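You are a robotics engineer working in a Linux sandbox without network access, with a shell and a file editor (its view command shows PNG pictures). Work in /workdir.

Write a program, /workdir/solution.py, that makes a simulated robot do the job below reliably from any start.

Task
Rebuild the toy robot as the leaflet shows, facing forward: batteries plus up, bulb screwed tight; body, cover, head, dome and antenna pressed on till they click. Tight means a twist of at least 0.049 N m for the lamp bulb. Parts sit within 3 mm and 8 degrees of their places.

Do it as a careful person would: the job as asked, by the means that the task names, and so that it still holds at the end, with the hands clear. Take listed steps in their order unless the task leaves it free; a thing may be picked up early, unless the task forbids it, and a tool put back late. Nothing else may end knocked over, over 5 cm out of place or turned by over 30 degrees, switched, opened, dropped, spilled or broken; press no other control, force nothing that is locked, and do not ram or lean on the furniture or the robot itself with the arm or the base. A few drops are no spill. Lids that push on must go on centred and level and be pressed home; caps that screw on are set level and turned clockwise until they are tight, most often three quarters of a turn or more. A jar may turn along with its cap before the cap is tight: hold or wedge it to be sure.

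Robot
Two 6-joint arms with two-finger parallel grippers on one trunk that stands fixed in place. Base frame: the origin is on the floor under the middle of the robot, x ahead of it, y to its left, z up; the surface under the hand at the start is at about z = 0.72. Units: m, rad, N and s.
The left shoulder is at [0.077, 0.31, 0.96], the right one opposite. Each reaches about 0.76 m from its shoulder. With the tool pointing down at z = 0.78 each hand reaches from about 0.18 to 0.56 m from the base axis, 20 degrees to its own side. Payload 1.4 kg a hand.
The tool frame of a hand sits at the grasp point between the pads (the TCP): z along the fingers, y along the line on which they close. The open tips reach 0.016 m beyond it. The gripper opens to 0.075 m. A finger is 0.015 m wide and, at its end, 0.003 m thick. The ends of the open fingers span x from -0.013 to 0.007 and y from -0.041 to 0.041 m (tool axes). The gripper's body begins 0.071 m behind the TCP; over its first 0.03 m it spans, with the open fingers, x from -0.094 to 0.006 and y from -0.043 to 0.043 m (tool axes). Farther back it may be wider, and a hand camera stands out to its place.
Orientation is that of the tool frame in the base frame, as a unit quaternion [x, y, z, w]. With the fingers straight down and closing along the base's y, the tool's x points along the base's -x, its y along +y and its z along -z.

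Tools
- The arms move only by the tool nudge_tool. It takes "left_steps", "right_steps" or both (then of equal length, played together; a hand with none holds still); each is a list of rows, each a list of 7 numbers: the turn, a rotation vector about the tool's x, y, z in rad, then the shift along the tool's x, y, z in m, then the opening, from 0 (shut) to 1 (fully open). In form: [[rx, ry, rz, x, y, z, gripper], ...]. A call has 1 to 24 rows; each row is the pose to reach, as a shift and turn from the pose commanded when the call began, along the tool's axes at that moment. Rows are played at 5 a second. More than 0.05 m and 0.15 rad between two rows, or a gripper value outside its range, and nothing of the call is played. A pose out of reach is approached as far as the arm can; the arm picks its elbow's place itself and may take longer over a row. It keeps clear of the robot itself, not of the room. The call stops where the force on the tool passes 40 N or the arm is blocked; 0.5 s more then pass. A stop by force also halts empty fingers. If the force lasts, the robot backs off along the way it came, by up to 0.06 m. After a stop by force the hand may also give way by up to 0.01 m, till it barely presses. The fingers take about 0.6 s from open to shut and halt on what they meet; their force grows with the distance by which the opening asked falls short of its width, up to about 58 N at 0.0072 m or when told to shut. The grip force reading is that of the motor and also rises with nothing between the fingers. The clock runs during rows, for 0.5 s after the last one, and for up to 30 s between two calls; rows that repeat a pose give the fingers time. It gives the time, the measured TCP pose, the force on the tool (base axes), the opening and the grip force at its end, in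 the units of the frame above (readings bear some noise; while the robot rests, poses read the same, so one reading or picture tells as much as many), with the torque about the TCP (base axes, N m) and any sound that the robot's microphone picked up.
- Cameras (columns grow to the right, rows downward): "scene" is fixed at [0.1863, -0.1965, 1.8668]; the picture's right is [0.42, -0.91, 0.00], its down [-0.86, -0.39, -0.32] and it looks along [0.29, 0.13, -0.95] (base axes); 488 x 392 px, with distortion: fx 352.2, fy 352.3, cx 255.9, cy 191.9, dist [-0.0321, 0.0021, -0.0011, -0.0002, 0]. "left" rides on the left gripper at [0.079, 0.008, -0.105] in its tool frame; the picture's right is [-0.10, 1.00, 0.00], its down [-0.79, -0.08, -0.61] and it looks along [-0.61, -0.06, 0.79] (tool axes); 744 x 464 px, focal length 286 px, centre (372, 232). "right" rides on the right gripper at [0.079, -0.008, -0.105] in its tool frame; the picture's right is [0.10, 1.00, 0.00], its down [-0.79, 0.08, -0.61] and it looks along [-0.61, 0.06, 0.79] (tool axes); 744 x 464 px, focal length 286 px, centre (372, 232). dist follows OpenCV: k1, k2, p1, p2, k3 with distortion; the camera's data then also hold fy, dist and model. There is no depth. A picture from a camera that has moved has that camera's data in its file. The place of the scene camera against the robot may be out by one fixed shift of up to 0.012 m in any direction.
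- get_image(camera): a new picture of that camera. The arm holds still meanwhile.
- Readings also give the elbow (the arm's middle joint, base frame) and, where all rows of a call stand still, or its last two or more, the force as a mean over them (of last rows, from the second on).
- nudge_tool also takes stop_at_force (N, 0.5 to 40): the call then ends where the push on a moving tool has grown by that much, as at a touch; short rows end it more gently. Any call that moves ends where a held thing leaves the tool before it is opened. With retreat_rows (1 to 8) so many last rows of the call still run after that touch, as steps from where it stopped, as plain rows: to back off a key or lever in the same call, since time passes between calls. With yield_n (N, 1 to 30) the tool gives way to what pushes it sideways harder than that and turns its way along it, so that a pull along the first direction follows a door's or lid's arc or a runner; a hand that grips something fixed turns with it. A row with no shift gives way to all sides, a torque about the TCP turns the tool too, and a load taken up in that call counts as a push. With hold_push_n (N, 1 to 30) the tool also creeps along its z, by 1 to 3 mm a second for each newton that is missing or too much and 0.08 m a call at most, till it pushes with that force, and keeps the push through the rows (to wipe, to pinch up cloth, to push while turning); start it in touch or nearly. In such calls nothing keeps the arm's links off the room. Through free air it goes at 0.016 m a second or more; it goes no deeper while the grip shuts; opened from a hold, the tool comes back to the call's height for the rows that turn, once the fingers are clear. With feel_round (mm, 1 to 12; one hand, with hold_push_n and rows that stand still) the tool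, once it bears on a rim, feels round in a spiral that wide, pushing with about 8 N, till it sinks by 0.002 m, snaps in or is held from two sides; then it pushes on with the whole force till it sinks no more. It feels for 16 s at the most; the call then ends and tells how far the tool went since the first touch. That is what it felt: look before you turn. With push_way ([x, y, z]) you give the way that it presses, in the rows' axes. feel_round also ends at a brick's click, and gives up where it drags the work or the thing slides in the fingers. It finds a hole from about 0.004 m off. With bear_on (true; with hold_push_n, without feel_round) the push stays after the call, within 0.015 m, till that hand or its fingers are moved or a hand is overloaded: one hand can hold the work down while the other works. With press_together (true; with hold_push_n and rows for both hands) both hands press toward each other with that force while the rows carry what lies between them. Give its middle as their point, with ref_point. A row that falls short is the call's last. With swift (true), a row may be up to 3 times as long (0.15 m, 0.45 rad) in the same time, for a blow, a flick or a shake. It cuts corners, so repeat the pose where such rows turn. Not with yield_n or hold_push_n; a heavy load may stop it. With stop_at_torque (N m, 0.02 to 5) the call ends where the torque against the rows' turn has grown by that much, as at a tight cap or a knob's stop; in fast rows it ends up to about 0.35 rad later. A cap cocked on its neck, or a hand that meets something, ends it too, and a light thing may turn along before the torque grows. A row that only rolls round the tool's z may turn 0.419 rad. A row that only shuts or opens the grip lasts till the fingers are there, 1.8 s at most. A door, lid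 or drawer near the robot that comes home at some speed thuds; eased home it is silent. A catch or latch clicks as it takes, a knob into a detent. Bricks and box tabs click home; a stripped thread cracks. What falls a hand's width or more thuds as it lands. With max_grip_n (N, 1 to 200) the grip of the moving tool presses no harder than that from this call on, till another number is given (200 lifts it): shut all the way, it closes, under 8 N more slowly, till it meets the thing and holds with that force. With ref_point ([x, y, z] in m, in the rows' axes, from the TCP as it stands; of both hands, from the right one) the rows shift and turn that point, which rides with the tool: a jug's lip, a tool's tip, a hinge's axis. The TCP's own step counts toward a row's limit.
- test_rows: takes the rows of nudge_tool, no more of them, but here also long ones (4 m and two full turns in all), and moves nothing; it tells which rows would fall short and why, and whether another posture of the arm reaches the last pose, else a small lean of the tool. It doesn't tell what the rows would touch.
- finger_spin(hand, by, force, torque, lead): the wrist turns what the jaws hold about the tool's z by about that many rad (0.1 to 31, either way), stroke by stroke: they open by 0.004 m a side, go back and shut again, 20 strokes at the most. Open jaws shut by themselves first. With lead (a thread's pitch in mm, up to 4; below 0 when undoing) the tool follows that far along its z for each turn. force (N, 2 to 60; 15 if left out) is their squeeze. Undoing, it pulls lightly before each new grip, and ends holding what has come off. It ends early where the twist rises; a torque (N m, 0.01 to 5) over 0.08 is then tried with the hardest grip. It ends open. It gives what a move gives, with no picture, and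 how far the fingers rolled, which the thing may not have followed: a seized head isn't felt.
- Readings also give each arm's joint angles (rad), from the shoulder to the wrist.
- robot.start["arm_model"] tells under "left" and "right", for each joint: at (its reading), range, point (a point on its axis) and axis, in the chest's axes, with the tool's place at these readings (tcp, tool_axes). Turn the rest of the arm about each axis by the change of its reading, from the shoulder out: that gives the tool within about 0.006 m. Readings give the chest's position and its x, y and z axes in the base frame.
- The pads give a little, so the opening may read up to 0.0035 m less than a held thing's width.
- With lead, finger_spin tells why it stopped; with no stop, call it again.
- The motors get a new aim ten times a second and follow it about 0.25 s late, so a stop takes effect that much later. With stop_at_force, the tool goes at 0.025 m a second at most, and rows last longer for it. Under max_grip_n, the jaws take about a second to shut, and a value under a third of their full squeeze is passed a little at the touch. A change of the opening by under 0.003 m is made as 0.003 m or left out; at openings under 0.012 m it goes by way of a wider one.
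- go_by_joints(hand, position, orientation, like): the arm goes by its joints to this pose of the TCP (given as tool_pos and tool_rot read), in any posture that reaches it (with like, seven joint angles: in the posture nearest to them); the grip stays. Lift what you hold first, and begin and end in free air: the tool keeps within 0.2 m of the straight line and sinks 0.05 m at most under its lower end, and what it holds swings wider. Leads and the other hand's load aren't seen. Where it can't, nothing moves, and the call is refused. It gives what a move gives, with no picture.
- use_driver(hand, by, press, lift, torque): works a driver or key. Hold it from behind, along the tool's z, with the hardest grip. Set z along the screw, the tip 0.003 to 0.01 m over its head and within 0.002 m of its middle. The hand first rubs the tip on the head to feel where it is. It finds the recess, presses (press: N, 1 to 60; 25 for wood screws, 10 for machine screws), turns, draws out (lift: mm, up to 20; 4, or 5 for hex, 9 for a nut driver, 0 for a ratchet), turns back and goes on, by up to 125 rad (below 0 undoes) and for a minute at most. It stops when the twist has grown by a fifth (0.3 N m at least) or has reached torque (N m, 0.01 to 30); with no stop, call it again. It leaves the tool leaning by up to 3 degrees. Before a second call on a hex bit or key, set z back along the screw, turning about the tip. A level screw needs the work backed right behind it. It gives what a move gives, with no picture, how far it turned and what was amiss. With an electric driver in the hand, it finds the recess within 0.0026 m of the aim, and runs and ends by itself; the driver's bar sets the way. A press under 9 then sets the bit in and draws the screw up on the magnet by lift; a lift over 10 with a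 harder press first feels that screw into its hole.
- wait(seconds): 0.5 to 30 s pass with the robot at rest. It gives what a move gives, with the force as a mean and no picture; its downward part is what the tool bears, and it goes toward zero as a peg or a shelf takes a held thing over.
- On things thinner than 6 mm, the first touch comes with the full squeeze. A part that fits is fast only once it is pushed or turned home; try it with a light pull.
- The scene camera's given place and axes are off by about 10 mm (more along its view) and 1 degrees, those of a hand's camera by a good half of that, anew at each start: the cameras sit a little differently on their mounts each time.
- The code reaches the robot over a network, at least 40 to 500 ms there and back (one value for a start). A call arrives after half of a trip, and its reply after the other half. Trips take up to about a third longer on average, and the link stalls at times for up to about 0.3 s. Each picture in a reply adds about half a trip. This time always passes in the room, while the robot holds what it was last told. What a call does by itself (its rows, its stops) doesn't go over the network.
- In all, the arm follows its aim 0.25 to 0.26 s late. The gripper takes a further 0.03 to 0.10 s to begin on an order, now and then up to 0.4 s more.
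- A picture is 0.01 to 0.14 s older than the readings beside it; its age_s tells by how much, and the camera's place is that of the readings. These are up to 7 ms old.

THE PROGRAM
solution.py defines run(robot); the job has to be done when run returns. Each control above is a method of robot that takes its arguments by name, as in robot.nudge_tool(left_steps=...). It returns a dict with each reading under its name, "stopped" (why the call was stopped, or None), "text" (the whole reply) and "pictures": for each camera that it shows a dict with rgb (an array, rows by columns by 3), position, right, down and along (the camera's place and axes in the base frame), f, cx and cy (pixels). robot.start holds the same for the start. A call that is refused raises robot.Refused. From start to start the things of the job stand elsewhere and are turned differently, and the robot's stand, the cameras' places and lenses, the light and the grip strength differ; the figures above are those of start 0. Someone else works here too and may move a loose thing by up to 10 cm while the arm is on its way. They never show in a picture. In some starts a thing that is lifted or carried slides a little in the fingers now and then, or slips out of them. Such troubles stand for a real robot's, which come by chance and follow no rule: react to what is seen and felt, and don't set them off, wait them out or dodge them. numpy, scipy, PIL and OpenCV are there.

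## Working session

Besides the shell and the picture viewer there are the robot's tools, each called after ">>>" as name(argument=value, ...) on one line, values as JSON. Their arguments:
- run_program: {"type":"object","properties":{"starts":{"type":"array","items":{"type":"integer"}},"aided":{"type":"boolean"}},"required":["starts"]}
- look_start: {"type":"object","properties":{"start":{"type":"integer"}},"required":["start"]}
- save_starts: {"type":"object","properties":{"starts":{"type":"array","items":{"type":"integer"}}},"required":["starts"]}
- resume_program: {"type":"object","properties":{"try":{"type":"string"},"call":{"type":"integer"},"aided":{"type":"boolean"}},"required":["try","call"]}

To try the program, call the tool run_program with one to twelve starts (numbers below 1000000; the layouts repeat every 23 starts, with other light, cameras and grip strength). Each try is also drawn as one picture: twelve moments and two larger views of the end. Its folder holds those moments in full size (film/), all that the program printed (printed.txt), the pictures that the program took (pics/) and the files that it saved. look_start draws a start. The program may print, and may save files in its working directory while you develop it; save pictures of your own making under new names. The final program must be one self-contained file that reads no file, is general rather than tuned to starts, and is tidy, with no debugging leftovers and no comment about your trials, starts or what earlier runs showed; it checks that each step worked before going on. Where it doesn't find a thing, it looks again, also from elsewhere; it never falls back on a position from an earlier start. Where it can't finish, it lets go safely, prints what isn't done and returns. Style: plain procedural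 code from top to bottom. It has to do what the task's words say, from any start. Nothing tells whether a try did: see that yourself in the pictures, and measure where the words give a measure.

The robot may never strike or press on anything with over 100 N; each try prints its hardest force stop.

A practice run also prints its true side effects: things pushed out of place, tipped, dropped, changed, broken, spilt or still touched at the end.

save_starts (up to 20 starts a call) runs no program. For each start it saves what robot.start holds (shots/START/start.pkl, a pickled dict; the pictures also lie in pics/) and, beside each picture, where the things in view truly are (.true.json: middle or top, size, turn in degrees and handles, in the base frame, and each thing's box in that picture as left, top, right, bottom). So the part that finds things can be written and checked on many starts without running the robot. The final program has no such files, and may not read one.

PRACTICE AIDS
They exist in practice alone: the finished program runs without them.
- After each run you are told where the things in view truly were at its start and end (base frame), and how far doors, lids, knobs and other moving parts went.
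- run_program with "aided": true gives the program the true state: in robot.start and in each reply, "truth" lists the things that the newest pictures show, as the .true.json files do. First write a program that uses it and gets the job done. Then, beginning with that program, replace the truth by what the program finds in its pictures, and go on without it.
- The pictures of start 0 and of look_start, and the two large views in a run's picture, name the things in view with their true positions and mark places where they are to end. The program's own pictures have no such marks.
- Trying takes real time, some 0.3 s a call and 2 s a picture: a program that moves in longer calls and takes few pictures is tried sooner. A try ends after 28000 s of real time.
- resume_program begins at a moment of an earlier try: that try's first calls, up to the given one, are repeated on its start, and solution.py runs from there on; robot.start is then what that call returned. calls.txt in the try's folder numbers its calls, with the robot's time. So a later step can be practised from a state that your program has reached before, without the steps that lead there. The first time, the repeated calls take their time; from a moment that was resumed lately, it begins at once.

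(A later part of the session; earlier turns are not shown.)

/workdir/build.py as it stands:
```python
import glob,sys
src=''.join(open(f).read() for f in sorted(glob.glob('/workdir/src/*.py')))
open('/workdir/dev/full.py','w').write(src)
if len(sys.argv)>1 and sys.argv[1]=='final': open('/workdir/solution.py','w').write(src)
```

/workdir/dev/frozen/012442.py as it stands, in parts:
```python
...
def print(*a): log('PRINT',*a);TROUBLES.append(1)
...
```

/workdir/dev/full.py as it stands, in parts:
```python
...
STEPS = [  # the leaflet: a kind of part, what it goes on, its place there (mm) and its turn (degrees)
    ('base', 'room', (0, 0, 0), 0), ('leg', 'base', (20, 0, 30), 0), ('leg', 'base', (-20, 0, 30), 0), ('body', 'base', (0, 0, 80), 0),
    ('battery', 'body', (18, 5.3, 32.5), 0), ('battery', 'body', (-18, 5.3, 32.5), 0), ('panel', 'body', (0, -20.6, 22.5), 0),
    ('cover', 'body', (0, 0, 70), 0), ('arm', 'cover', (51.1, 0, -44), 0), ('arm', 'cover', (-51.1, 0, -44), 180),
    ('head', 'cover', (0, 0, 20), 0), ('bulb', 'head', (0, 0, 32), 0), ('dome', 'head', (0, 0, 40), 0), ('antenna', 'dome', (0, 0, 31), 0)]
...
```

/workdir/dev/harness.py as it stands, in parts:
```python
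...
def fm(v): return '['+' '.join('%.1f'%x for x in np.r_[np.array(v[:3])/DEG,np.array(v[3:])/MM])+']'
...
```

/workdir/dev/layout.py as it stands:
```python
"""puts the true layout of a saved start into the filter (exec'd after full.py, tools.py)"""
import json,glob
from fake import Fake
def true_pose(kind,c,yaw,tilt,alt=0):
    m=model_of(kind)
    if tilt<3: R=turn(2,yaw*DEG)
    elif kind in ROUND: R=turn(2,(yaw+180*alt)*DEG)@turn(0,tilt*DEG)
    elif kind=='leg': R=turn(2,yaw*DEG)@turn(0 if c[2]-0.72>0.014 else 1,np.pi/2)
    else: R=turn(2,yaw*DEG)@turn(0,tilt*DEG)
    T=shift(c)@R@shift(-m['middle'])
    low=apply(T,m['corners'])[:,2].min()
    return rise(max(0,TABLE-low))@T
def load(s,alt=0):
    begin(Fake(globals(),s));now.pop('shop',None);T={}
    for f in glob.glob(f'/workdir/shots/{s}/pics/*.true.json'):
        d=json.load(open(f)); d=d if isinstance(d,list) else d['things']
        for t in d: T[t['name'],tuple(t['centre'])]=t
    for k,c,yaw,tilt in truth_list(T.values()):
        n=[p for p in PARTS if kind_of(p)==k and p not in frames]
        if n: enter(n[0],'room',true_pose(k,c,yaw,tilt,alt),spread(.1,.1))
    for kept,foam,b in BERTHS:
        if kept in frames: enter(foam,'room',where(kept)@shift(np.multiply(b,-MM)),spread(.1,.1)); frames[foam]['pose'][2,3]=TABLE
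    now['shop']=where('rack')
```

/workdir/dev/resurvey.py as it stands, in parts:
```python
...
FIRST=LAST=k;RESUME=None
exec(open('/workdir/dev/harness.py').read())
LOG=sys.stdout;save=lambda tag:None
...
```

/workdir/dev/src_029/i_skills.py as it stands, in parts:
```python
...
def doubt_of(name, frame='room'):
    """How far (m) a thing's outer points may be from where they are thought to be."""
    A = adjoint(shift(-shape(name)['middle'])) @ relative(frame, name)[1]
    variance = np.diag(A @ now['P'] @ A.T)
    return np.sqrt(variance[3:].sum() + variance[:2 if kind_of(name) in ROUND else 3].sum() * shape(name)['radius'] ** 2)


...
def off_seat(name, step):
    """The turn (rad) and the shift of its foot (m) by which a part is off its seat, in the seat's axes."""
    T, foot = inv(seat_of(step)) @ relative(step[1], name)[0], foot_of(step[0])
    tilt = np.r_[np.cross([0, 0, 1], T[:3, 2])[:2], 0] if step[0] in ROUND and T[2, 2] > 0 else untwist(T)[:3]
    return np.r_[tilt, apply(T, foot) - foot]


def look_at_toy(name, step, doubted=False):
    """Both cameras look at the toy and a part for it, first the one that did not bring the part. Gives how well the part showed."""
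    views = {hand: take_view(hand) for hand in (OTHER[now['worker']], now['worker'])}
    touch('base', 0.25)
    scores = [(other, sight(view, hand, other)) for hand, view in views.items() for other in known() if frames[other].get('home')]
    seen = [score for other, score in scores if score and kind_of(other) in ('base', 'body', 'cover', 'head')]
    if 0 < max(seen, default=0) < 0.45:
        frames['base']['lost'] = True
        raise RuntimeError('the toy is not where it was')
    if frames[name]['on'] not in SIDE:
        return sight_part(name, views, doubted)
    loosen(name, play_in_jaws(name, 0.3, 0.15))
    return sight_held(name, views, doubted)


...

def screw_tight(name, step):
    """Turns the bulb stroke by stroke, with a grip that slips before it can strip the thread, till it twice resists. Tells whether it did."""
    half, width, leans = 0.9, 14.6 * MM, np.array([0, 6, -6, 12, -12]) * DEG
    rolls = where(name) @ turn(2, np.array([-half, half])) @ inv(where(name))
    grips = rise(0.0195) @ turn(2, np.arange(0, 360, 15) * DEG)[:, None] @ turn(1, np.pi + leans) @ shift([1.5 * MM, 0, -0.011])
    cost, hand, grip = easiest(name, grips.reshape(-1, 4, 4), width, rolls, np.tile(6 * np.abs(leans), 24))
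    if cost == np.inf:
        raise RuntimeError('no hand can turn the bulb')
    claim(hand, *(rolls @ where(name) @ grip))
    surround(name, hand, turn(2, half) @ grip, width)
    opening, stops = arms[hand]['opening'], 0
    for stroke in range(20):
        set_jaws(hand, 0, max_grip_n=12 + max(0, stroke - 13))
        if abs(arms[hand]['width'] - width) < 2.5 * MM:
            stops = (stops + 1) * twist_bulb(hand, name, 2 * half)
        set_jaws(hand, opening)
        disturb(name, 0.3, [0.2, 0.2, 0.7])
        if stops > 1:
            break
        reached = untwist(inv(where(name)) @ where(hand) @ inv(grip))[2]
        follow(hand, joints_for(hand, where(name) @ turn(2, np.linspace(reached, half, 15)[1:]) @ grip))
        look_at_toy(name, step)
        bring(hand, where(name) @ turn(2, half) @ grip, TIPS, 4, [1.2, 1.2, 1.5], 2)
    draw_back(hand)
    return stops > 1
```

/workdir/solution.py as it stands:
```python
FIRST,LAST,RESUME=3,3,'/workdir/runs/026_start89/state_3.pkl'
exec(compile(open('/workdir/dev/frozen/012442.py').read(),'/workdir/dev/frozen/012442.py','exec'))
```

```bash
cd /workdir; cat src/g_sight.py
```

```text
# ---------------------------------------------------------------- Seeing where things are

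UP, X, Y = (0, 0), 0, 1
WAYS = dict(  # how each kind of thing may lie: an axis, and the degrees by which it is turned about that
    rack=[UP], tray=[UP], base=[UP], body=[(X, 90), (Y, 90), (Y, -90), UP, (X, -90)], cover=[UP, (X, 90), (X, -90)],
    head=[UP, (X, 90), (X, -90), (Y, 90), (Y, -90), (X, 180)], arm=[UP, (X, 90), (X, -90), (Y, 90)],
    panel=[UP, (X, 90), (X, -90)], leg=[UP, (X, 90), (Y, 90)], battery=[UP, (X, 90)], dome=[UP, (X, 90), (X, 137), (X, 180)],
    bulb=[UP, (X, 90)], antenna=[(X, 90)])
TELLS = [  # a colour that gives a kind away, the least and most of it that shows (square mm), and the score that a fit must reach
    ('base', 'teal', 2500, 12000, 0.62), ('body', 'red', 1500, 10000, 0.62), ('cover', 'teal', 1500, 9000, 0.6), ('head', 'red', 25, 800, 0.61),
    ('arm', 'red', 50, 900, 0.63), ('panel', 'cream', 400, 3500, 0.55), ('leg', 'stripe', 50, 1200, 0.65), ('battery', 'green', 80, 800, 0.65),
    ('dome', 'red', 60, 330, 0.62), ('dome', 'glass', 500, 2500, 0.63), ('bulb', 'orange', 70, 450, 0.5), ('antenna', 'red', 40, 220, 0.56)]
BERTHS = [  # where a kind is kept on its foam (mm)
    ('cover', 'rack', (-30, -3, 16)), ('arm', 'rack', (-75, 65, 21)), ('arm', 'rack', (30, 65, 21)), ('panel', 'tray', (52, -65, 3.5))]
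ROUND = ('battery', 'bulb', 'dome', 'antenna')
FOUND, SURE = 0.62, 0.75


def lying(kind, way):
    """The pose of a thing that lies in this way on the ground, with its middle over the origin."""
    R, model = turn(way[0], way[1] * DEG), model_of(kind)
    return shift(-np.r_[apply(R, model['middle'])[:2], apply(R, model['corners'])[:, 2].min()]) @ R


def headings(kind, way, step):
    whole = step if kind in ROUND and way[1] % 180 == 0 else 180 if kind == 'leg' else 360
    return turn(2, np.arange(0, whole, step) * DEG)


@functools.cache
def lookalikes(kind):
    """The turns of a thing that change its looks only in details."""
    cube = [pose(R, np.zeros(3)) for R in np.round(Rotation.create_group('O').as_matrix())]
    turns = dict(head=cube, body=[R for R in cube if R[1, 1]], leg=[turn(2, np.pi / 2)], battery=[turn(0, np.pi)],
                 bulb=[turn(0, np.pi)], rack=[], tray=[], dome=[], antenna=[]).get(kind, [turn(2, np.pi)])
    centre = shift(dict(head=(0, 0, 0.02), body=(0, 0, 0.035), arm=(0.0223, 0, 0)).get(kind, model_of(kind)['middle'] * [0, 0, 1]))
    return [centre @ R @ inv(centre) for R in turns if angle_of(R) > 0.1]


def evidence(found):
    return (found['score'] - 0.4) * found['shown']


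def weigh_rivals(view, name, found, others, rivals):
    """Tries a fit's lookalikes, given as pairs of turn and lag. Gives the best fit and, if that is the same, the rivals still in the race."""
    prior = adjoint(shift(shape(name)['middle'])) @ spread(4, 4) @ adjoint(shift(-shape(name)['middle']))
    fits = [fit(view, shape(name), found['pose'] @ S, prior, others) for S in [np.eye(4)] + [S for S, _ in rivals]]
    lags = [lag + evidence(fits[0]) - evidence(other) for (_, lag), other in zip(rivals, fits[1:])]
    if min(lags, default=0) < -1:
        return fits[1 + np.argmin(lags)], None
    return found, [(S, lag) for (S, _), lag in zip(rivals, lags) if lag < 5 + 0.15 * evidence(fits[0])]


def screens_for(eye, name, point, radius):
    """The grippers and the things that may hide a ball from a camera's pose."""
    screens = [(gripper_screens(round(arms[hand]['width'] / MM)), inv(where(hand)) @ eye, 1 * MM) for hand in SIDE]
    ray = point - eye[:3, 3]
    for other in known():
        to = middle_of(other) - eye[:3, 3]
        nearest = np.clip(to @ ray / (ray @ ray), 0, 1) * ray
        if other != name and np.linalg.norm(to - nearest) < radius + shape(other)['radius']:
            screens.append((shape(other)['screens'], inv(where(other)) @ eye, -0.7 * MM))
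    return screens


def believe(view, model, T, J, found, coarseness=0.25):
    """Hands a fit to the filter. However many edges it rests on, it is good only to a part of a pixel."""
    point = apply(found['pose'], model['middle'])
    pixel, ray = coarseness * point[2] / view['f'], unit(apply(inv(found['pose']), np.zeros(3)) - model['middle'])
    A = adjoint(shift(model['middle']))
    floor = np.diag([model['radius'] ** -2] * 3 + [1.0] * 3)
    floor[3:, 3:] += np.outer(ray, ray) * (point[2] / model['radius']) ** 2
    soften = np.linalg.inv(np.eye(6) + found['information'] @ A @ floor @ A.T * pixel ** 2) * ramp(found['score'], 0.3, 0.8) ** 2
    learn(J, soften @ found['information'], soften @ (found['pull'] + found['information'] @ untwist(inv(T) @ found['pose'])))


def fit_near(view, model, T, prior, others):
    """Fits a model that is expected at T, sliding it into place first where that is in doubt."""
    A = adjoint(shift(-model['middle']))
    about = A @ prior @ A.T
    scale = view['f'] / apply(T, model['middle'])[2]
    aside = scale * np.sqrt(np.trace((T[:3, :3] @ about[3:, 3:] @ T[:3, :3].T)[:2, :2]))
    turned = scale * model['radius'] * np.sqrt(np.trace(about[:3, :3]) / 6)
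    starts = [T] * int(aside < 4) + [start for _, start in slide(view, model, T, 3 * aside + 4, others, 2) if aside > 1.5]
    widths = [width for width in (6, 4) if width < 2 * turned] + [2.5, 1.4, 0.8]
    return max((fit(view, model, start, prior, others, T, widths) for start in starts or [T]), key=lambda found: found['score'])


def might_move(name):
    """What has moved if a thing is not in its place, and by what covariance. A part that is home goes with the whole toy."""
    frame = frames[name]
    if frame['on'] != 'room' and frame.get('home'):
        return might_move(frame['on'])
    flat = np.array([0.02, 0.02, 1]) if frame['resting'] else np.ones(3)
    return name, spread_about(where(name), shape(name)['middle'], 5 * flat, 5 * flat[[2, 2, 0]])


def screens_round(hand, name):
    return screens_for(where(hand + ' camera'), name, middle_of(name), shape(name)['radius'])


def sight(view, hand, name):
    """Corrects a thing's place by a picture. Gives how well it showed, or None if too little of it is in view."""
    model, frame = shape(name), frames[name]
    T, J = relative(hand + ' camera', name)
    if apply(T, model['middle'])[2] < 0.04:
        return None
    others = screens_round(hand, name)
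    shown = outline(view, model, T, others)[2].sum()
    if shown < 9 or shown < 0.25 * outline(view | dict(centre=view['size'] * 5, size=view['size'] * 10), model, T)[2].sum():
        return None
    prior = J @ now['P'] @ J.T + spread(0.1, 0.1)
    found = fit_near(view, model, T, prior, others)
    if frame['on'] != 'room' and not frame.get('home'):
        found['score'] = found['edges']
    elif found['score'] < SURE and (shown > 50 or not frame.get('home')):
        mover, moved = might_move(name)
        second = fit_near(view, model, T, prior + J[:, SPAN[mover]] @ moved @ J[:, SPAN[mover]].T, others)
        if second['score'] > max(FOUND, found['score'] + max(0.07, 3 / shown)) and second['shown'] > 0.7 * shown:
            found = second
            loosen(mover, moved * max(1, angle_of(inv(T) @ found['pose']) / (8 * DEG)) ** 2)
    frame['misses'] = (frame['misses'] + 1) * (found['score'] < 0.45)
    frame['trust'] = 0 if frame['misses'] else max(frame['trust'], quality(found))
    frame['best'] = max(frame['best'], frame['trust'])
    if frame['misses']:
        return found['score']
    if frame.get('rivals') and 'step' not in frame:
        found, frame['rivals'] = weigh_rivals(view, name, found, others, frame['rivals'])
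        if frame['rivals'] is None:
            adopt(view, hand, name, found, frame['on'])
            return found['score']
    believe(view, model, T, J, found)
    rest_on_ground(name)
    return found['score']


def try_poses(name, views, poses):
    """Tries other poses of a thing against the pictures of one or both hands at once, and goes on with one that suits them clearly better."""
    model, before, results = shape(name), beliefs(), []
    screens = {hand: screens_for(where(hand + ' camera'), name, middle_of(name), 2.5 * model['radius']) for hand in views}
    eyes = {hand: inv(where(hand + ' camera')) @ where(frames[name]['on']) for hand in views}
    rough = [sum(score for hand, view in views.items() for score, _ in slide(view, model, eyes[hand] @ T, 4, screens[hand])) for T in poses]
    for k in [None, *np.argsort(rough)[::-1][:4 + len(poses) // 150]]:
        go_back_to(*before)
        if k is not None:
            put(name, poses[k])
            loosen(name, play_in_jaws(name, 5, 2.5) if frames[name]['on'] in SIDE else spread(0.7, [0.4, 0.4, 1.5]))
        fits, P = {}, now['P'].copy()
        for widths in [(4, 2.5, 1.4)] * (k is not None) + [(2.5, 1.4, 0.8), (1.4, 0.8)]:
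            now['P'] = P.copy()
            for hand, view in views.items():
                T, J = relative(hand + ' camera', name)
                fits[hand] = fit(view, model, T, J @ now['P'] @ J.T + spread(0.1, 0.1), screens[hand], None, widths)
                if fits[hand]['shown']:
                    believe(view, model, T, J, fits[hand] | dict(score=SURE))
        weights = np.minimum([found['shown'] for found in fits.values()], 60)
        score = weights @ [found['edges'] for found in fits.values()] / (weights.sum() + 4)
        results.append((score + 0.05, before) if k is None else (score, (P, *beliefs()[1:])))
    go_back_to(*max(results, key=lambda result: result[0])[1])


def other_poses(name, far):
    """Where a part may have got to, by a little or by much: between the pads if it is held, else along the way into its seat."""
    frame = frames[name]
    if frame['on'] not in SIDE:
        return seat_of(frame['step']) @ rise(np.arange(0, ENTRY[kind_of(name)] + 2 if far else 9, 2) * MM)
    points = [TIPS + (x, 0, z) for x in np.array([-3.5, 0, 3.5]) * MM for z in np.array([-3.5, 0, 3.5]) * MM]
    if far:
        skin = apply(frame['pose'], shape(name)['skin'][:, :3])
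        faces = skin[np.abs(np.abs(skin[:, 1]) - frame['width'] / 2) < 2.5 * MM] * [1, 0, 1]
        points += list(np.unique(np.round(faces / 0.006), axis=0) * 0.006)
    angles = np.arange(-180, 180, 12) if far else np.array([-7, 0, 7])
    return [shift(TIPS) @ R @ shift(-point) @ frame['pose'] for R in turn(1, angles * DEG) for point in points[::len(points) // 70 + 1]]


def sight_part(name, views, doubted=False):
    """Corrects the pose of a part that is held or has just been put in, searching ever wider if need be. Gives how well it showed at best."""
    for far in (None, False, True)[doubted:]:
        if far is not None:
            try_poses(name, views, other_poses(name, far))
        before = beliefs()
        scores = [score for hand, view in views.items() for score in [sight(view, hand, name)] if score is not None]
        if not scores or far or (min(scores) > 0.66 if far is None else max(scores) > 0.6):
            break
        go_back_to(*before)
    frames[name]['misses'] = int(max(scores, default=1) < 0.5)
    return max(scores, default=0.0)


def ground_under(points):
    """The height of the table or of the foam under each point."""
    height = np.full(len(points), TABLE)
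    for foam in set(FOAMS) & set(frames):
        height[(np.abs(apply(inv(where(foam)), points)[:, :2]) < [0.1, 0.095]).all(1)] = TABLE + 0.016
    return height


def is_sunk(name):
    """Whether a thing may be standing in a hole of a foam, or on a post."""
    return kind_of(name) in ('battery', 'panel', 'bulb', 'arm') and where(name)[2, 2] > 0.9 and ground_under(middle_of(name)[None])[0] > TABLE


def rest_on_ground(name):
    """Once a thing is seen to lie flat on the table or on foam, tells the filter that it does so exactly."""
    frame, kind, T = frames[name], kind_of(name), where(name)
    if frame['on'] != 'room' or frame['resting'] or is_sunk(name):
        return
    middle, corners = middle_of(name), apply(T, shape(name)['corners'])
    ground = np.full(1, TABLE) if name in FOAMS else ground_under(corners + 0.004 * unit(corners - middle))
    for way in WAYS[kind]:
        flat = lying(kind, way)
        up = flat[2, :3] if kind not in ROUND else np.r_[np.linalg.norm(flat[2, :2]) * unit(T[2, :2]), flat[2, 2]]
        tilt = np.cross(T[:3, :3] @ up, [0, 0, 1])
        height = ground[0] + apply(flat, shape(name)['middle'])[2]
        if np.ptp(ground) == 0 and T[2, :3] @ up > np.cos(8 * DEG) and abs(height - middle[2]) < (0.03 if name in FOAMS else 0.008):
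            wanted = shift([*middle[:2], height]) @ twist([*tilt, 0, 0, 0]) @ shift(-middle) @ T
            slack = 3 if kind in ROUND and way != UP else 0.15
            assume('room', name, wanted, shape(name)['middle'], [slack, slack, 1e3], [1e4, 1e4, 0.4])
            frame['resting'] = True


def ray_point(view, eye, pixel, height):
    """Where a pixel's ray meets a height, and at what depth."""
    ray = eye[:3, :3] @ np.r_[(pixel - view['centre']) / view['f'], 1]
    depth = (height - eye[2, 3]) / min(ray[2], -1e-6)
    return eye[:3, 3] + depth * ray, depth


def loose_patches(view, hand, colour, least, most):
    """The pixels in the middle of those patches of a colour on the table that no known thing accounts for."""
    eye, mask = where(hand + ' camera'), (view['colours'][COLOURS.index(colour)] > 128).astype(np.uint8)
    plain = colour in ('stripe', 'glass', 'cream')
    covers = [(gripper_screens(round(arms[h]['width'] / MM)), where(h)) for h in SIDE if plain or h == hand]
    covers += [(shape(name)['screens'], where(name)) for name in known() if ('step' in frames[name] or not frames[name]['misses'])
               and (colour == 'glass' if name in FOAMS else plain or COLOURS.index(colour) in shape(name)['skin'][:, 6])]
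    covers += [(shape('shop')['screens'], now['shop'])] if 'shop' in now else []
    for screens, T in covers:
        for corners in screens['corners']:
            corners = apply(inv(eye) @ T, corners)
            if corners[:, 2].min() > 0.01:
                ring = cv2.convexHull(np.round(project(view, corners)).astype(np.int32))
                cv2.polylines(cv2.fillConvexPoly(mask, ring, 0), [ring], True, 0, 7)
    mask = cv2.morphologyEx(mask, cv2.MORPH_OPEN if colour == 'glass' else cv2.MORPH_CLOSE, np.ones((13 if colour == 'stripe' else 5,) * 2, np.uint8))
    _, _, boxes, pixels = cv2.connectedComponentsWithStats(mask)
    patches = []
    for area, pixel in sorted(zip(boxes[1:, 4], pixels[1:]), key=lambda patch: -patch[0])[:40]:
        point, depth = ray_point(view, eye, pixel, TABLE + 0.025)
        area *= (depth / view['f'] / MM) ** 2 * depth / np.linalg.norm(point - eye[:3, 3])
        if least < area < most and 0.19 < point[0] < 0.78 and abs(point[1]) < 0.68 and depth < 0.45:
            patches.append(pixel)
    return patches[:5]


def search(view, hand, name, colour, pixel, least):
    """The best fit of a thing, lying in any of its ways, that puts one of its colours on a pixel; None if none is good."""
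    kind, model, eye = kind_of(name), shape(name), where(hand + ' camera')
    point, depth = ray_point(view, eye, pixel, TABLE + 0.025)
    others = screens_for(eye, name, point, 1.5 * model['radius'])
    size = model['radius'] * view['f'] / depth
    telling, tries = model['skin'][model['skin'][:, 6] == COLOURS.index(colour)], []
    for way in WAYS[kind]:
        for T in rise(TABLE + 0.008 * (kind != 'base')) @ headings(kind, way, 15) @ lying(kind, way):
            facing = np.maximum(telling[:, 3:6] @ T[:3, :3].T @ unit(eye[:3, 3] - point), 0) + 1e-6
            spot = apply(T, facing @ telling[:, :3] / facing.sum())
            tries += slide(view, model, inv(eye) @ shift(ray_point(view, eye, pixel, spot[2])[0] - spot) @ T, 0.55 * size + 4, others[:2])
    tries = sorted(tries, key=lambda pair: -pair[0])[:5]
    tries += [(1, inv(eye) @ where(foam) @ shift(np.multiply(berth, MM))) for kept, foam, berth in BERTHS if kept == kind and foam in frames]
    fits, centre = [], shift(model['middle'])
    for score, T in tries:
        for step in (14 * DEG, 14 * DEG, 7 * DEG) * (kind in ('head', 'body', 'dome')):
            turns = [T @ centre @ turn(axis, s * step) @ inv(centre) for axis in range(3) for s in BOTH]
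            score, T = max([(score, T)] + [pair for U in turns for pair in slide(view, model, U, 6, others[:2])], key=lambda pair: pair[0])
        prior = spread_about(eye @ T, model['middle'], 8, 12)
        found = fit(view, model, T, prior, others, None, [w for w in (6, 4) if w < size / 10] + [2.5, 2, 1.4, 0.8])
        points, colours, _ = skin_points(view, model, found['pose'], others, None)
        off = np.linalg.norm(project(view, apply(found['pose'], points[colours == COLOURS.index(colour)])) - pixel, axis=1)
        fits += [found] * int(off.min(initial=1e3) < 0.45 * size and quality(found) > least)
    return max(fits, key=evidence, default=None)


def search_round(view, hand, name):
    """The best fit of a thing that lies as it did, but has been shifted or turned on the table; None if none is good."""
    model, eye, middle, tries = shape(name), where(hand + ' camera'), middle_of(name), []
    lowest = apply(where(name), model['corners'])[:, 2].min()
    others = screens_for(eye, name, middle, 0.15)
    for x, y in itertools.product(np.arange(-3, 4) * 0.033, repeat=2):
        point = middle + [x, y, 0]
        point[2] += ground_under(point[None])[0] - lowest if name not in FOAMS else 0
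        depth = apply(inv(eye), point)[2]
        for R in turn(2, np.array([0, -20, 20]) * DEG)[:(1 if kind_of(name) in ('battery', 'dome') else 3) * (0.05 < depth < 0.4)]:
            tries += slide(view, model, inv(eye) @ shift(point) @ R @ shift(-middle) @ where(name), 0.022 * view['f'] / depth, others)
    fits = [fit(view, model, T, spread_about(eye @ T, model['middle'], [4, 4, 12], 10), others, None, (4, 2.5, 2, 1.4, 0.8))
            for _, T in sorted(tries, key=lambda pair: -pair[0])[:4]]
    return max([found for found in fits if quality(found) > 0.68], key=evidence, default=None)


def quality(found):
    return found['score'] * found['shown'] / (found['shown'] + 3)


def adopt(view, hand, name, found, parent='room'):
    """Takes a thing that a search has found into the filter."""
    eye, rivals = where(hand + ' camera'), [(S, 0) for S in lookalikes(kind_of(name))]
    others = screens_for(eye, name, apply(eye @ found['pose'], shape(name)['middle']), shape(name)['radius'])
    found, left = weigh_rivals(view, name, found, others, rivals)
    enter(name, 'room', eye @ found['pose'], spread_about(eye @ found['pose'], shape(name)['middle'], 15, 40))
    frames[name].update(rivals=rivals if left is None else left, trust=quality(found), best=quality(found))
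    believe(view, shape(name), *relative(hand + ' camera', name), found)
    move_onto(parent, name)
    rest_on_ground(name)
    if name == 'rack':
        now.setdefault('shop', where(name))


def credible(name, found, hand):
    """Whether a fit lies where nothing else is known to be and, unless it is very good, not far from where the thing was once clearly seen."""
    middle = apply(where(hand + ' camera') @ found['pose'], shape(name)['middle'])
    firm = [other for other in known() if other != name and ('step' in frames[other] or trust_in(other) > 0.7)]
    strayed = frames.get(name, {}).get('best', 0) > 0.7 and np.linalg.norm(middle - middle_of(name)) > 0.13
    return all(np.linalg.norm(middle - middle_of(other)) > 0.013 for other in firm) and (quality(found) > 0.7 or not strayed)


def loose(kind):
    return [name for name in riding('room') if kind_of(name) == kind and 'step' not in frames[name]]


def spot_things(view, hand):
    """Searches a picture for all that is missing, the large things first."""
    for name in riding('room'):
        found = frames[name]['misses'] and frames[name]['best'] > 0.65 and 'step' not in frames[name] and search_round(view, hand, name)
        if found and credible(name, found, hand):
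            adopt(view, hand, name, found)
    for kind, colour, least, most, score in TELLS:
        names = [name for name in PARTS if kind_of(name) == kind and (name not in frames or name in loose(kind))]
        for pixel in loose_patches(view, hand, colour, least, most) if names else []:
            name = min(names, key=trust_in)
            found = trust_in(name) < 0.72 and search(view, hand, name, colour, pixel, max(score, trust_in(name) + 0.02))
            if found and credible(name, found, hand):
                adopt(view, hand, name, found)
        for name, foam, berth in [(name, foam, berth) for kept, foam, berth in BERTHS for name in names if kept == kind]:
            if not trust_in(foam) and trust_in(name) and where(name)[2, 2] > 0.9:
                eye, T = where(hand + ' camera'), where(name) @ shift(np.multiply(berth, -MM))
                others = screens_for(eye, foam, T[:3, 3], shape(foam)['radius'])
                found = fit_near(view, shape(foam), inv(eye) @ T, spread_about(T, np.multiply(berth, MM), 4, 6), others)
                if found['score'] > 0.7 and found['shown'] > 35:
                    adopt(view, hand, foam, found)
                    frames[name]['pose'] = where(foam) @ shift(np.multiply(berth, MM))
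                    disturb(name, 4, 6)
                    sight(view, hand, name)


def trust_in(name):
    """How well a thing has shown at best; nought if it has not been found, or was not where it should have shown."""
    return frames[name]['trust'] if name in frames else 0


def take_view(hand):
    picture = now['robot'].get_image(camera=hand)['pictures'][hand]
    gain = wood_balance(picture['rgb'])
    arms[hand]['gain'] = arms[hand]['gain'] if gain is None else gain
    return make_view(picture, arms[hand]['gain'])


def look(hand, names=None):
    """Takes a picture and corrects these things' places by it, or all places, and searches it for what is missing."""
    view = take_view(hand)
    scores = {name: sight(view, hand, name) or 0.0 for name in names or known() if name in frames}
    if names is None or 0 < scores[names[0]] < 0.45:
        spot_things(view, hand)
    return scores


def sight_fingers(view, hand):
    """Finds from the fingers in its picture how a camera sits on its hand."""
    model = finger_model(arms[hand]['width'] / MM)
    T, J = relative(hand + ' camera', hand)
    prior = J @ now['P'] @ J.T + spread(0.1, 0.1)
    starts = [pair for depth in np.arange(-15, 16, 5) * MM for pair in slide(view, model, rise(depth) @ T, 70)]
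    fits = [fit(view, model, start, prior, (), T, (4, 2.5, 1.4, 0.8)) for start in [T] + [s for _, s in sorted(starts, key=lambda pair: -pair[0])[:3]]]
    found = max(fits, key=lambda f: f['edges'])
    if found['edges'] > 0.6:
        believe(view, model, T, J, found, 1.0)
    return found['edges'] > 0.6


def viewpoints(hand, points, distance, tilt, across):
    """Joint angles, the best first, for a camera to see these points from about this far and this many degrees off the vertical."""
    target, other = points.mean(0), OTHER[hand]
    grid = np.meshgrid(np.arange(-180, 180, 15), np.arange(10, 81, 10), np.array([0.88, 1, 1.15, 1.35, 1.6, 2]) * distance)
    azimuth, slope, far = (values.ravel() for values in grid)
    gaze = shift(target) @ turn(2, azimuth * DEG) @ turn(1, np.pi - slope * DEG) @ rise(-far)
    screens = [(shape(name)['screens'], inv(where(name))) for name in known() if np.linalg.norm(middle_of(name) - target) < 0.25]
    screens += [(gripper_screens(round(arms[other]['width'] / MM)), inv(where(other)))] * bool(riding(other))
    unseen = [np.any([hidden(some, apply(T, point), apply(T, gaze[:, :3, 3]), -1.5 * MM) for some, T in screens] + [far < 0], 0) for point in points]
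    cost = 2.5 * np.mean(unseen, 0) + ((slope - tilt) / 35) ** 2 + 2 * np.abs(np.log(far / distance))
    cost += 0 if across is None else 2 * (gaze[:, :3, 2] @ unit(across)) ** 2
    roll, aside = (values.ravel() for values in np.meshgrid(np.arange(-90, 91, 22.5), (-30, 0, 30)))
    eyes = gaze[:, None] @ (turn(2, (roll + 90) * DEG) @ turn(1, aside * DEG) @ turn(0, -23 * DEG))
    q = joints_for(hand, eyes.reshape(-1, 4, 4) @ inv(frames[hand + ' camera']['pose']))
    cost = (cost[:, None] + (roll / 200) ** 2 + (aside / 70) ** 2).ravel() + 0.7 * travel_of(q, arms[hand]['q'])
    return q[leeway(q) > 0.08][np.argsort(cost[leeway(q) > 0.08])]


def aim_camera(hand, points, distance, tilt, across=None, beside=None):
    """Takes a camera to a viewpoint, looking across a given way if it can and clear of the other arm at the joint angles beside it."""
    choices = viewpoints(hand, points, distance, tilt, across)
    for _ in range(12):
        clear = []
        while len(choices) and not np.any(clear):
            choices = choices[len(clear):]
            q = choices[:80]
            gaps = [gap_to_arm(OTHER[hand], other, all_balls(hand, q)) for other in beside or []] + [gap_at(hand, q, False)] if len(q) else [[]]
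            clear = np.min(gaps, 0) > 0.018
        if not np.any(clear):
            break
        choices = choices[np.argmax(clear):]
        try:
            return go(hand, choices[0], beside=beside)
        except RuntimeError:
            choices = choices[travel_of(choices, choices[0]) > 0.07]
    raise RuntimeError(f'the {hand} camera has no view of the place')


def calibrate_camera(hand):
    """Shows the camera its own fingers, at two openings, against the bare table."""
    for place in ([0.31, 0.43, 0.87], [0.29, 0.33, 0.87], [0.33, 0.5, 0.87]):
        go(hand, backward(hand, shift(np.multiply(place, [1, SIDE[hand], 1])) @ DOWN))
        seen = []
        for opening in (75, 30):
            set_jaws(hand, opening * MM)
            seen.append(sight_fingers(take_view(hand), hand))
        set_jaws(hand, 75 * MM)
        if all(seen):
            return
    raise RuntimeError(f'the {hand} camera does not show its fingers')


def lookouts(hand, swings):
    """Joint angles from which a camera sees the middle, the far and the near part of the table, at these swings of the arm."""
    poses = []
    for out, height, lean in ((0.45, 0.90, 18), (0.53, 0.89, 32), (0.33, 0.91, 6)):
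        poses += [shift(shoulder(hand) * [1, 1, 0]) @ turn(2, swing * DEG) @ shift([out, 0, height]) @ turn(1, -lean * DEG) @ DOWN for swing in swings]
        swings = swings[::-1]
    return joints_for(hand, np.array(poses))
```

```bash
cd /workdir; export OMP_NUM_THREADS=1 OPENBLAS_NUM_THREADS=1; python build.py final; cat > dev/unused.py <<'E'
import ast,re,collections
s=open('/workdir/dev/full.py').read();t=ast.parse(s)
loads=collections.Counter(n.id for n in ast.walk(t) if isinstance(n,ast.Name) and isinstance(n.ctx,ast.Load))
for n in t.body:
    names=[n.name] if isinstance(n,ast.FunctionDef) else [x.id for tg in n.targets for x in ast.walk(tg) if isinstance(x,ast.Name)] if isinstance(n,ast.Assign) else [a.asname or a.name for a in n.names] if isinstance(n,(ast.Import,ast.ImportFrom)) else []
    for x in names:
        if not loads[x]: print('unused',x)
    if isinstance(n,ast.FunctionDef):
        l={x.id for x in ast.walk(n) if isinstance(x,ast.Name) and isinstance(x.ctx,ast.Load)}
        st={x.id for x in ast.walk(n) if isinstance(x,ast.Name) and isinstance(x.ctx,ast.Store)}|{a.arg for a in n.args.args}
        for x in st-l-{'_'}: print('unused local',n.name,x)
print(max(map(len,s.splitlines())),len(s.splitlines()))
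E
python dev/unused.py; grep -n "open(\|import " solution.py; python -c "
import importlib.util
s=importlib.util.spec_from_file_location('s','solution.py');m=importlib.util.module_from_spec(s);s.loader.exec_module(m);print('ok')"; (ERR=1 timeout 500 python dev/t_plan.py 20 8 2>&1 | tail -8 | cut -c1-300)
```

```text
unused lsq_linear
unused local look_at_toy step
unused run
162 2544
7:import contextlib
8:import functools
9:import itertools
11:import cv2
12:import numpy as np
13:from scipy.optimize import lsq_linear
14:from scipy.sparse.csgraph import dijkstra
15:from scipy.spatial import ConvexHull
16:from scipy.spatial.distance import cdist
17:from scipy.spatial.transform import Rotation
ok
20 [ 6. -6.] [1. 0.] cpu26 base 0.5 r48:30>30 | leg 1.6 l30:45>45 | leg 0.2 l30:0>0 | body PUSH body [-0.9 -0.4] c0.7 5.5 l70:54>38 l53:45>45 | batt 0.5 l14:0>0 | batt 0.5 l14:0>0 | pane 0.3 l4:0>0 | cove 0.2 r52:0>0 | arm 2.8 r40:30>30 | arm 2.8 r40:30>30 | head 0.0 r44:0>0 | - | dome 1.8 r40:27>68
8 [ -3. -11.] [ 2. -3.] cpu51 base 0.0 r48:0>0 | leg 0.0 l30:0>0 | leg 0.1 l30:8>8 | body PUSH body [-1.   0.1] c0.1 5.4 l70:52>38 l53:45>45 | batt 0.5 l14:0>0 | batt 0.5 l14:0>0 | pane 0.3 l4:0>0 | cove 0.2 r52:0>0 | arm 1.0 r18:22>22 | arm 0.6 r18:15>15 | head 0.0 r44:7>7 | bulb PULL rack [-1. -0.
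```

```bash
cd /workdir; grep -n "lsq_linear\|look_at_toy" dev/*.py | grep -v "^dev/full.py" | cut -c1-220
```

```text
dev/dips.py:9:                n=re.search(r'look_at_toy: off \[(.*?)\]',k)
dev/harness.py:77:wrap('look_at_toy',lambda r,n,s,*a:f"off {fm(off_seat(n,s))} s{r:.2f} doubt {doubt_of(n,s[1])*1e3:.2f}")
dev/x_ant.py:28:    look_at_toy(name, step); log('TRUE',tb())
dev/x_bulb.py:22:        look_at_toy(name,step); log('TRUE',k,force,tb())
dev/x_bulb.py:26:    look_at_toy(name,step); log('TRUE',tb())
```

```bash
cd /workdir; export OMP_NUM_THREADS=1 OPENBLAS_NUM_THREADS=1; sed -i '/^from scipy.optimize import lsq_linear$/d' src/a_geometry.py; sed -i -e 's/def look_at_toy(name, step, doubted=False)/def look_at_toy(name, doubted=False)/' -e 's/look_at_toy(name, step)/look_at_toy(name)/' -e 's/look_at_toy(name, step, /look_at_toy(name, /' src/i_skills.py src/j_run.py; grep -n look_at_toy src/*; cat dev/harness.py
```

```text
src/i_skills.py:262:def look_at_toy(name, doubted=False):
src/i_skills.py:303:    look_at_toy(name)
src/i_skills.py:308:        look_at_toy(name)
src/i_skills.py:312:            look_at_toy(name)
src/i_skills.py:336:            look_at_toy(name)
src/i_skills.py:364:        look_at_toy(name, True)
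src/i_skills.py:370:        look_at_toy(name)
src/i_skills.py:479:        look_at_toy(name)
src/j_run.py:106:    look_at_toy(name, kind in LET_GO or frame['reviews'] > 0)
"""dev harness: logging, checkpoints, overlays.  exec'd after full.py and tools.py.  FIRST/LAST step, RESUME=(folder, step) set before."""
import traceback,builtins,resource
LOG=open('log.txt','w',buffering=1);REC=[];CALLS=[0];TRUTH={};LASTPIC={};DEPTH=[0]
def log(*a): builtins.print(f"[{CALLS[0]} {now['reply'].get('t',0):.0f}s]"+' '*DEPTH[0],*a,file=LOG)
TROUBLES=[]
def print(*a): log('PRINT',*a);TROUBLES.append(1)
def fm(v): return '['+' '.join('%.1f'%x for x in np.r_[np.array(v[:3])/DEG,np.array(v[3:])/MM])+']'
def lean(T): return np.degrees(np.arccos(np.clip(-T[2,2],-1,1)))
class Proxy:
    def __init__(s,robot): s.robot=robot;s.Refused=robot.Refused;s.start=robot.start
    def __getattr__(s,n):
        def f(**k):
            before={h:(arms[h]['aim'].copy(),arms[h]['q'].copy(),arms[h]['bias'].copy()) for h in arms}
            try: r=getattr(s.robot,n)(**k)
            except s.Refused as e: log('REFUSED',n,e);raise
            CALLS[0]+=1
            if n=='get_image':
                LASTPIC[k['camera']]=r['pictures'][k['camera']]['rgb']
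                TRUTH['now']=truth_list(r.get('truth'))
            REC.append((CALLS[0],n,k,{a:b for a,b in r.items() if a not in('pictures','text')},before,WHO[-1]))
            keys=('t:','left_','right_','chest','left joints','right joints')
            extra=[l for l in r['text'].split('\n') if l.strip() and not l.startswith(keys)]
            if extra and n!='get_image': log('TEXT',n,' / '.join(extra)[:400])
            return r
        return f
WHO=['']
def wrap(fname,after=None,before=None):
    f=globals()[fname]
    def g(*a,**k):
        if before: log(fname,before(*a,**k))
        WHO.append(fname);DEPTH[0]+=bool(before)
        try: r=f(*a,**k)
        finally: WHO.pop();DEPTH[0]-=bool(before)
        if after: log(fname+':',after(r,*a,**k))
        return r
    globals()[fname]=g
def vs_truth(n):
    c=[t for t in TRUTH.get('now',[]) if t[0]==kind_of(n)]
    if not c or n not in frames: return ''
    t=min(c,key=lambda t:np.linalg.norm(t[1]-middle_of(n)));y,tl=yaw_tilt(where(n))
    return f"est {np.round(middle_of(n)*1e3).astype(int).tolist()} y{y:.0f} t{tl:.0f} true {np.round(t[1]*1e3).astype(int).tolist()} y{t[2]:.0f} t{t[3]:.0f}"
_take_view=take_view;LASTVIEW={}
def take_view(h):
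    v=_take_view(h);LASTVIEW[h]=dict(f=v['f'],centre=v['centre'],size=v['size'],call=CALLS[0]);v['scores']={};return v
SNAP={}
def snap(r,h,names=None):
    SNAP[LASTVIEW[h]['call']]=(h,LASTVIEW[h],{n:where(n) for n in known()+['left','right','left camera','right camera']},{x:arms[x]['width'] for x in SIDE},r)
    return f"{h[0]} "+' '.join(f'{n}={v:.2f}' for n,v in r.items() if v)
wrap('look',snap)
_sight=sight
def sight(v,h,n):
    r=_sight(v,h,n);v['scores'][n]=r or 0;return r
_sight_part=sight_part
def sight_part(n,views,*a):
    r=_sight_part(n,views,*a)
    log('look:',' | '.join(snap(v['scores'],h) for h,v in views.items()));return r
_try_poses=try_poses
def try_poses(n,views,poses):
    T=frames[n]['pose'];_try_poses(n,views,poses);c=shift(shape(n)['middle'])
    if frames[n]['pose'] is not T: log('try_poses',n,len(poses),'moved',fm(untwist(inv(T@c)@frames[n]['pose']@c)))
wrap('adopt',lambda r,v,h,n,f,*a:f"{n} q{quality(f):.2f} rivals {len(frames[n]['rivals'])} {vs_truth(n)}")
wrap('inspect',lambda r,n:f"{n} {r} doubt {doubt_of(n)*1e3:.1f} rivals {len(frames[n].get('rivals') or [])} {vs_truth(n)}",lambda n:n)
wrap('plan',lambda r,n,*a:r and f"{n} cost {r['cost']:.1f} {r['hand']} w{r['width']*1e3:.0f} lean {lean(where(n)@r['turn']@r['grip']):.0f}>{lean(r['target']@r['grip']):.0f} last {r['last']} to {np.round(r['target'][:3,3],3)} pad {np.round(r['grip'][:3,3]*1e3)}")
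wrap('take_hold',lambda r,n,h,g,w:f"width {arms[h]['width']*1e3:.1f}/{w*1e3:.1f} force {now['reply'][h+'_finger_force']} off {fm(untwist(frames[n]['pose']@g))}",lambda n,*a:n)
_check_hold=check_hold
def check_hold(n):
    T=frames[n]['pose'];r=_check_hold(n);log('check_hold',n,'%.2f'%r,'moved',fm(untwist(shift(-TIPS)@frames[n]['pose']@inv(T)@shift(TIPS))),'w%.1f'%(arms[frames[n]['on']]['width']*1e3),vs_truth(n));return r
wrap('glide',lambda r,h,T,*a,**k:fm(miss_of(h,T,TIPS))+f" F{now['reply'][h+'_ft_force']}")
_bring=bring
def bring(h,T,p,*a):
    m=miss_of(h,T,p);n=CALLS[0];WHO.append('bring');DEPTH[0]+=1
    try: _bring(h,T,p,*a)
    finally: WHO.pop();DEPTH[0]-=1
    if CALLS[0]>n: log('bring',CALLS[0]-n,fm(m),'>',fm(miss_of(h,T,p)))
wrap('inch')
wrap('go');wrap('aim_camera',lambda r,h,p,*a,**k:f"{h} dist {np.linalg.norm(where(h+' camera')[:3,3]-p.mean(0)):.3f} tilt {np.degrees(np.arccos(unit(where(h+' camera')[:3,3]-p.mean(0))[2])):.0f}")
wrap('look_at_toy',lambda r,n,s,*a:f"off {fm(off_seat(n,s))} s{r:.2f} doubt {doubt_of(n,s[1])*1e3:.2f}")
wrap('dip',lambda r,h,p,d:f"{d*1e3:.1f} z {apply(where(h),p)[2]*1e3:.1f} F{now['reply'][h+'_ft_force']}")
wrap('press',lambda r,h,p,f,*a:f"{f} at {np.round(apply(where(h),p)*1e3,1)} lean {lean(where(h)):.1f} F{now['reply'][h+'_ft_force']}")
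wrap('turn_toy',lambda r,a:vs_truth('base'),lambda a:round(a/DEG))
wrap('twist_bulb',lambda r,h,n,a:f"{r} T{now['reply'][h+'_wrist_torque']} grip {now['reply'][h+'_finger_force']} {vs_truth(n)}")
for _n in ('put_down','put_in','let_go','put_back'): wrap(_n,lambda r,n,*a:vs_truth(n),lambda n,*a:n)
for _n in ('survey','recover','review','press_on_top','press_by_grip','stand_clear'): wrap(_n,None,lambda *a:'')
for _n in ('lead_in','lower_in','screw_tight','finish','make_way','locate'): wrap(_n,lambda r,*a:r,lambda *a:'')
wrap('way_out',lambda r,n,s:r and f"{n} -> {r[0]} "+(f"{r[1]['hand']} w{r[1]['width']*1e3:.0f} way {np.round(r[1]['way'],2)} travel {r[1]['travel']*1e3:.0f} cost {r[1]['cost']:.1f}" if r[1] else 'aside'))
wrap('shove',lambda r,n,**a:vs_truth(n),lambda n,**a:n+' '+vs_truth(n))
wrap('push_along',lambda r,h,g,w,*a:fm(miss_of(h,g,TIPS_END))+f" F{now['reply'][h+'_ft_force']}")
def save(tag):
    pickle.dump((CALLS[0],{k:v for k,v in now.items() if k not in('robot','reply')},arms,frames,errors),open(f'state_{tag}.pkl','wb'))
def restore(robot,path):
    CALLS[0],n,a,f,e=pickle.load(open(path,'rb'));now.clear();now.update(n,robot=robot,reply=robot.start);arms.update(a);frames.clear();frames.update(f);errors.update(e)
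    for k in dict(trying=[],failed=[]): now.setdefault(k,[])
    for fr in frames.values():
        for k,v in dict(fumbles=0,resting=False,rivals=[],home='step' in fr).items(): fr.setdefault(k,v)
    for h in SIDE: arms[h].setdefault('drag',np.zeros((2,6)));arms[h].setdefault('trail',[]);now['clicked']=False;now.setdefault('worker','left')
class Enough(Exception): pass
_do_step=do_step;SUMMARY=[]
def do_step(step,*a):
    i=STEPS.index(step)
    if i<FIRST: return True
    if i>LAST: raise Enough
    save(i);log('======== STEP',i,step);c=CALLS[0];t=now['reply']['t'] if 't' in now['reply'] else 0
    r=_do_step(step,*a);SUMMARY.append(f"{step[0][:3]}{'' if r else '!'}{CALLS[0]-c}{'*'*len(TROUBLES)}");TROUBLES.clear();save(i+1)
    return r
_run=run
def run(robot):
    global begin,calibrate_camera,survey
    try:
        if RESUME:
            keep=survey
            def once(): globals()['survey']=keep
            begin=lambda r:restore(r,RESUME.replace('*',os.getcwd().split('start')[-1]));calibrate_camera=lambda h:None;survey=once
        _run(Proxy(robot))
    except Enough: pass
    except Exception: log(traceback.format_exc());builtins.print(traceback.format_exc()[-300:])
    finally:
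        pickle.dump((REC,SNAP),open('rec.pkl','wb'))
        builtins.print(*SUMMARY,'cpu%.0f'%time.process_time(),'mem%d'%(resource.getrusage(0).ru_maxrss/1e3))
```

```bash
cd /workdir; export OMP_NUM_THREADS=1 OPENBLAS_NUM_THREADS=1; python - <<'E'
p='/workdir/dev/harness.py';s=open(p).read()
s=s.replace('''lambda r,n,s,*a:f"off {fm(off_seat(n,s))} s{r:.2f} doubt {doubt_of(n,s[1])*1e3:.2f}"''','''lambda r,n,*a:f"off {fm(off_seat(n,CUR[0]))} s{r:.2f} doubt {doubt_of(n,CUR[0][1])*1e3:.2f}"''')
s=s.replace("WHO=['']","WHO=[''];CUR=[None]").replace("    i=STEPS.index(step)\n","    i=STEPS.index(step);CUR[0]=step\n")
open(p,'w').write(s)
E
python build.py final; python dev/unused.py; head -c 900 runs/029_start89/calls.txt; ls runs/026_start90; du -sh runs; df -h /workdir | tail -1
```

```text
unused local screw_tight step
unused run
162 2543
1 0.2 s test_rows
2 2.7 s nudge_tool
3 3.7 s nudge_tool
4 4.0 s get_image
5 5.6 s nudge_tool
6 5.9 s get_image
7 7.7 s nudge_tool
8 8.0 s test_rows
9 11.2 s nudge_tool
10 12.1 s nudge_tool
11 12.4 s get_image
12 14.0 s nudge_tool
13 14.3 s get_image
14 15.9 s nudge_tool
15 16.2 s test_rows
16 19.6 s nudge_tool
17 19.9 s get_image
18 22.0 s test_rows
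19 24.7 s nudge_tool
20 25.0 s get_image
21 27.5 s test_rows
22 29.9 s nudge_tool
23 30.1 s get_image
24 31.9 s test_rows
25 35.3 s nudge_tool
26 35.5 s get_image
27 36.1 s test_rows
28 39.1 s nudge_tool
29 39.3 s get_image
30 40.1 s test_rows
31 42.9 s nudge_tool
32 43.1 s get_image
33 44.0 s test_rows
34 47.8 s nudge_tool
35 48.1 s test_rows
36 51.2 s nudge_tool
37 51.5 s get_image
38 52.5 s test_rows
39 55.5 s nudge_tool
40 55.8 s get_image
41 56.5 s test_rows
42 58.8 s nudge_tool
43 59.1 s get_image
44 59.7 s test_rows
45 62.9 s nudge_toocalls.txt
film
film.png
log.txt
pics
printed.txt
rec.pkl
solution.py
state_0.pkl
state_1.pkl
state_10.pkl
state_11.pkl
state_12.pkl
state_13.pkl
state_14.pkl
state_2.pkl
state_3.pkl
state_4.pkl
state_5.pkl
state_6.pkl
state_7.pkl
state_8.pkl
state_9.pkl
8.1G	runs
/dev/vda        252G  9.7G   72G  12% /
```

```bash
cd /workdir; export OMP_NUM_THREADS=1 OPENBLAS_NUM_THREADS=1; sed -i -e 's/def screw_tight(name, step)/def screw_tight(name)/' -e 's/screw_tight(name, step)/screw_tight(name)/' src/i_skills.py src/j_run.py; python build.py final; python dev/unused.py; cp -r src dev/src_030; python - <<'E'
# names that are loaded but never defined
import ast,builtins
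t=ast.parse(open('/workdir/solution.py').read())
d={x.id for x in ast.walk(t) if isinstance(x,ast.Name) and isinstance(x.ctx,ast.Store)}|{x.name for x in ast.walk(t) if isinstance(x,(ast.FunctionDef,ast.ExceptHandler))}|{x.arg for x in ast.walk(t) if isinstance(x,ast.arg)}|{a.asname or a.name for x in ast.walk(t) if isinstance(x,(ast.Import,ast.ImportFrom)) for a in x.names}
G={x.name for x in t.body if isinstance(x,ast.FunctionDef)}|{y.id for x in t.body if isinstance(x,ast.Assign) for tg in x.targets for y in ast.walk(tg) if isinstance(y,ast.Name)}|{a.asname or a.name for x in t.body if isinstance(x,(ast.Import,ast.ImportFrom)) for a in x.names}|set(dir(builtins))
for f in t.body:
  if isinstance(f,ast.FunctionDef):
    loc={x.id for x in ast.walk(f) if isinstance(x,ast.Name) and isinstance(x.ctx,ast.Store)}|{x.arg for x in ast.walk(f) if isinstance(x,ast.arg)}|{x.name for x in ast.walk(f) if isinstance(x,(ast.FunctionDef,ast.ExceptHandler))}
    for x in ast.walk(f):
      if isinstance(x,ast.Name) and isinstance(x.ctx,ast.Load) and x.id not in G|loc: print('undefined',f.name,x.id)
E
```

```text
unused run
162 2543
```

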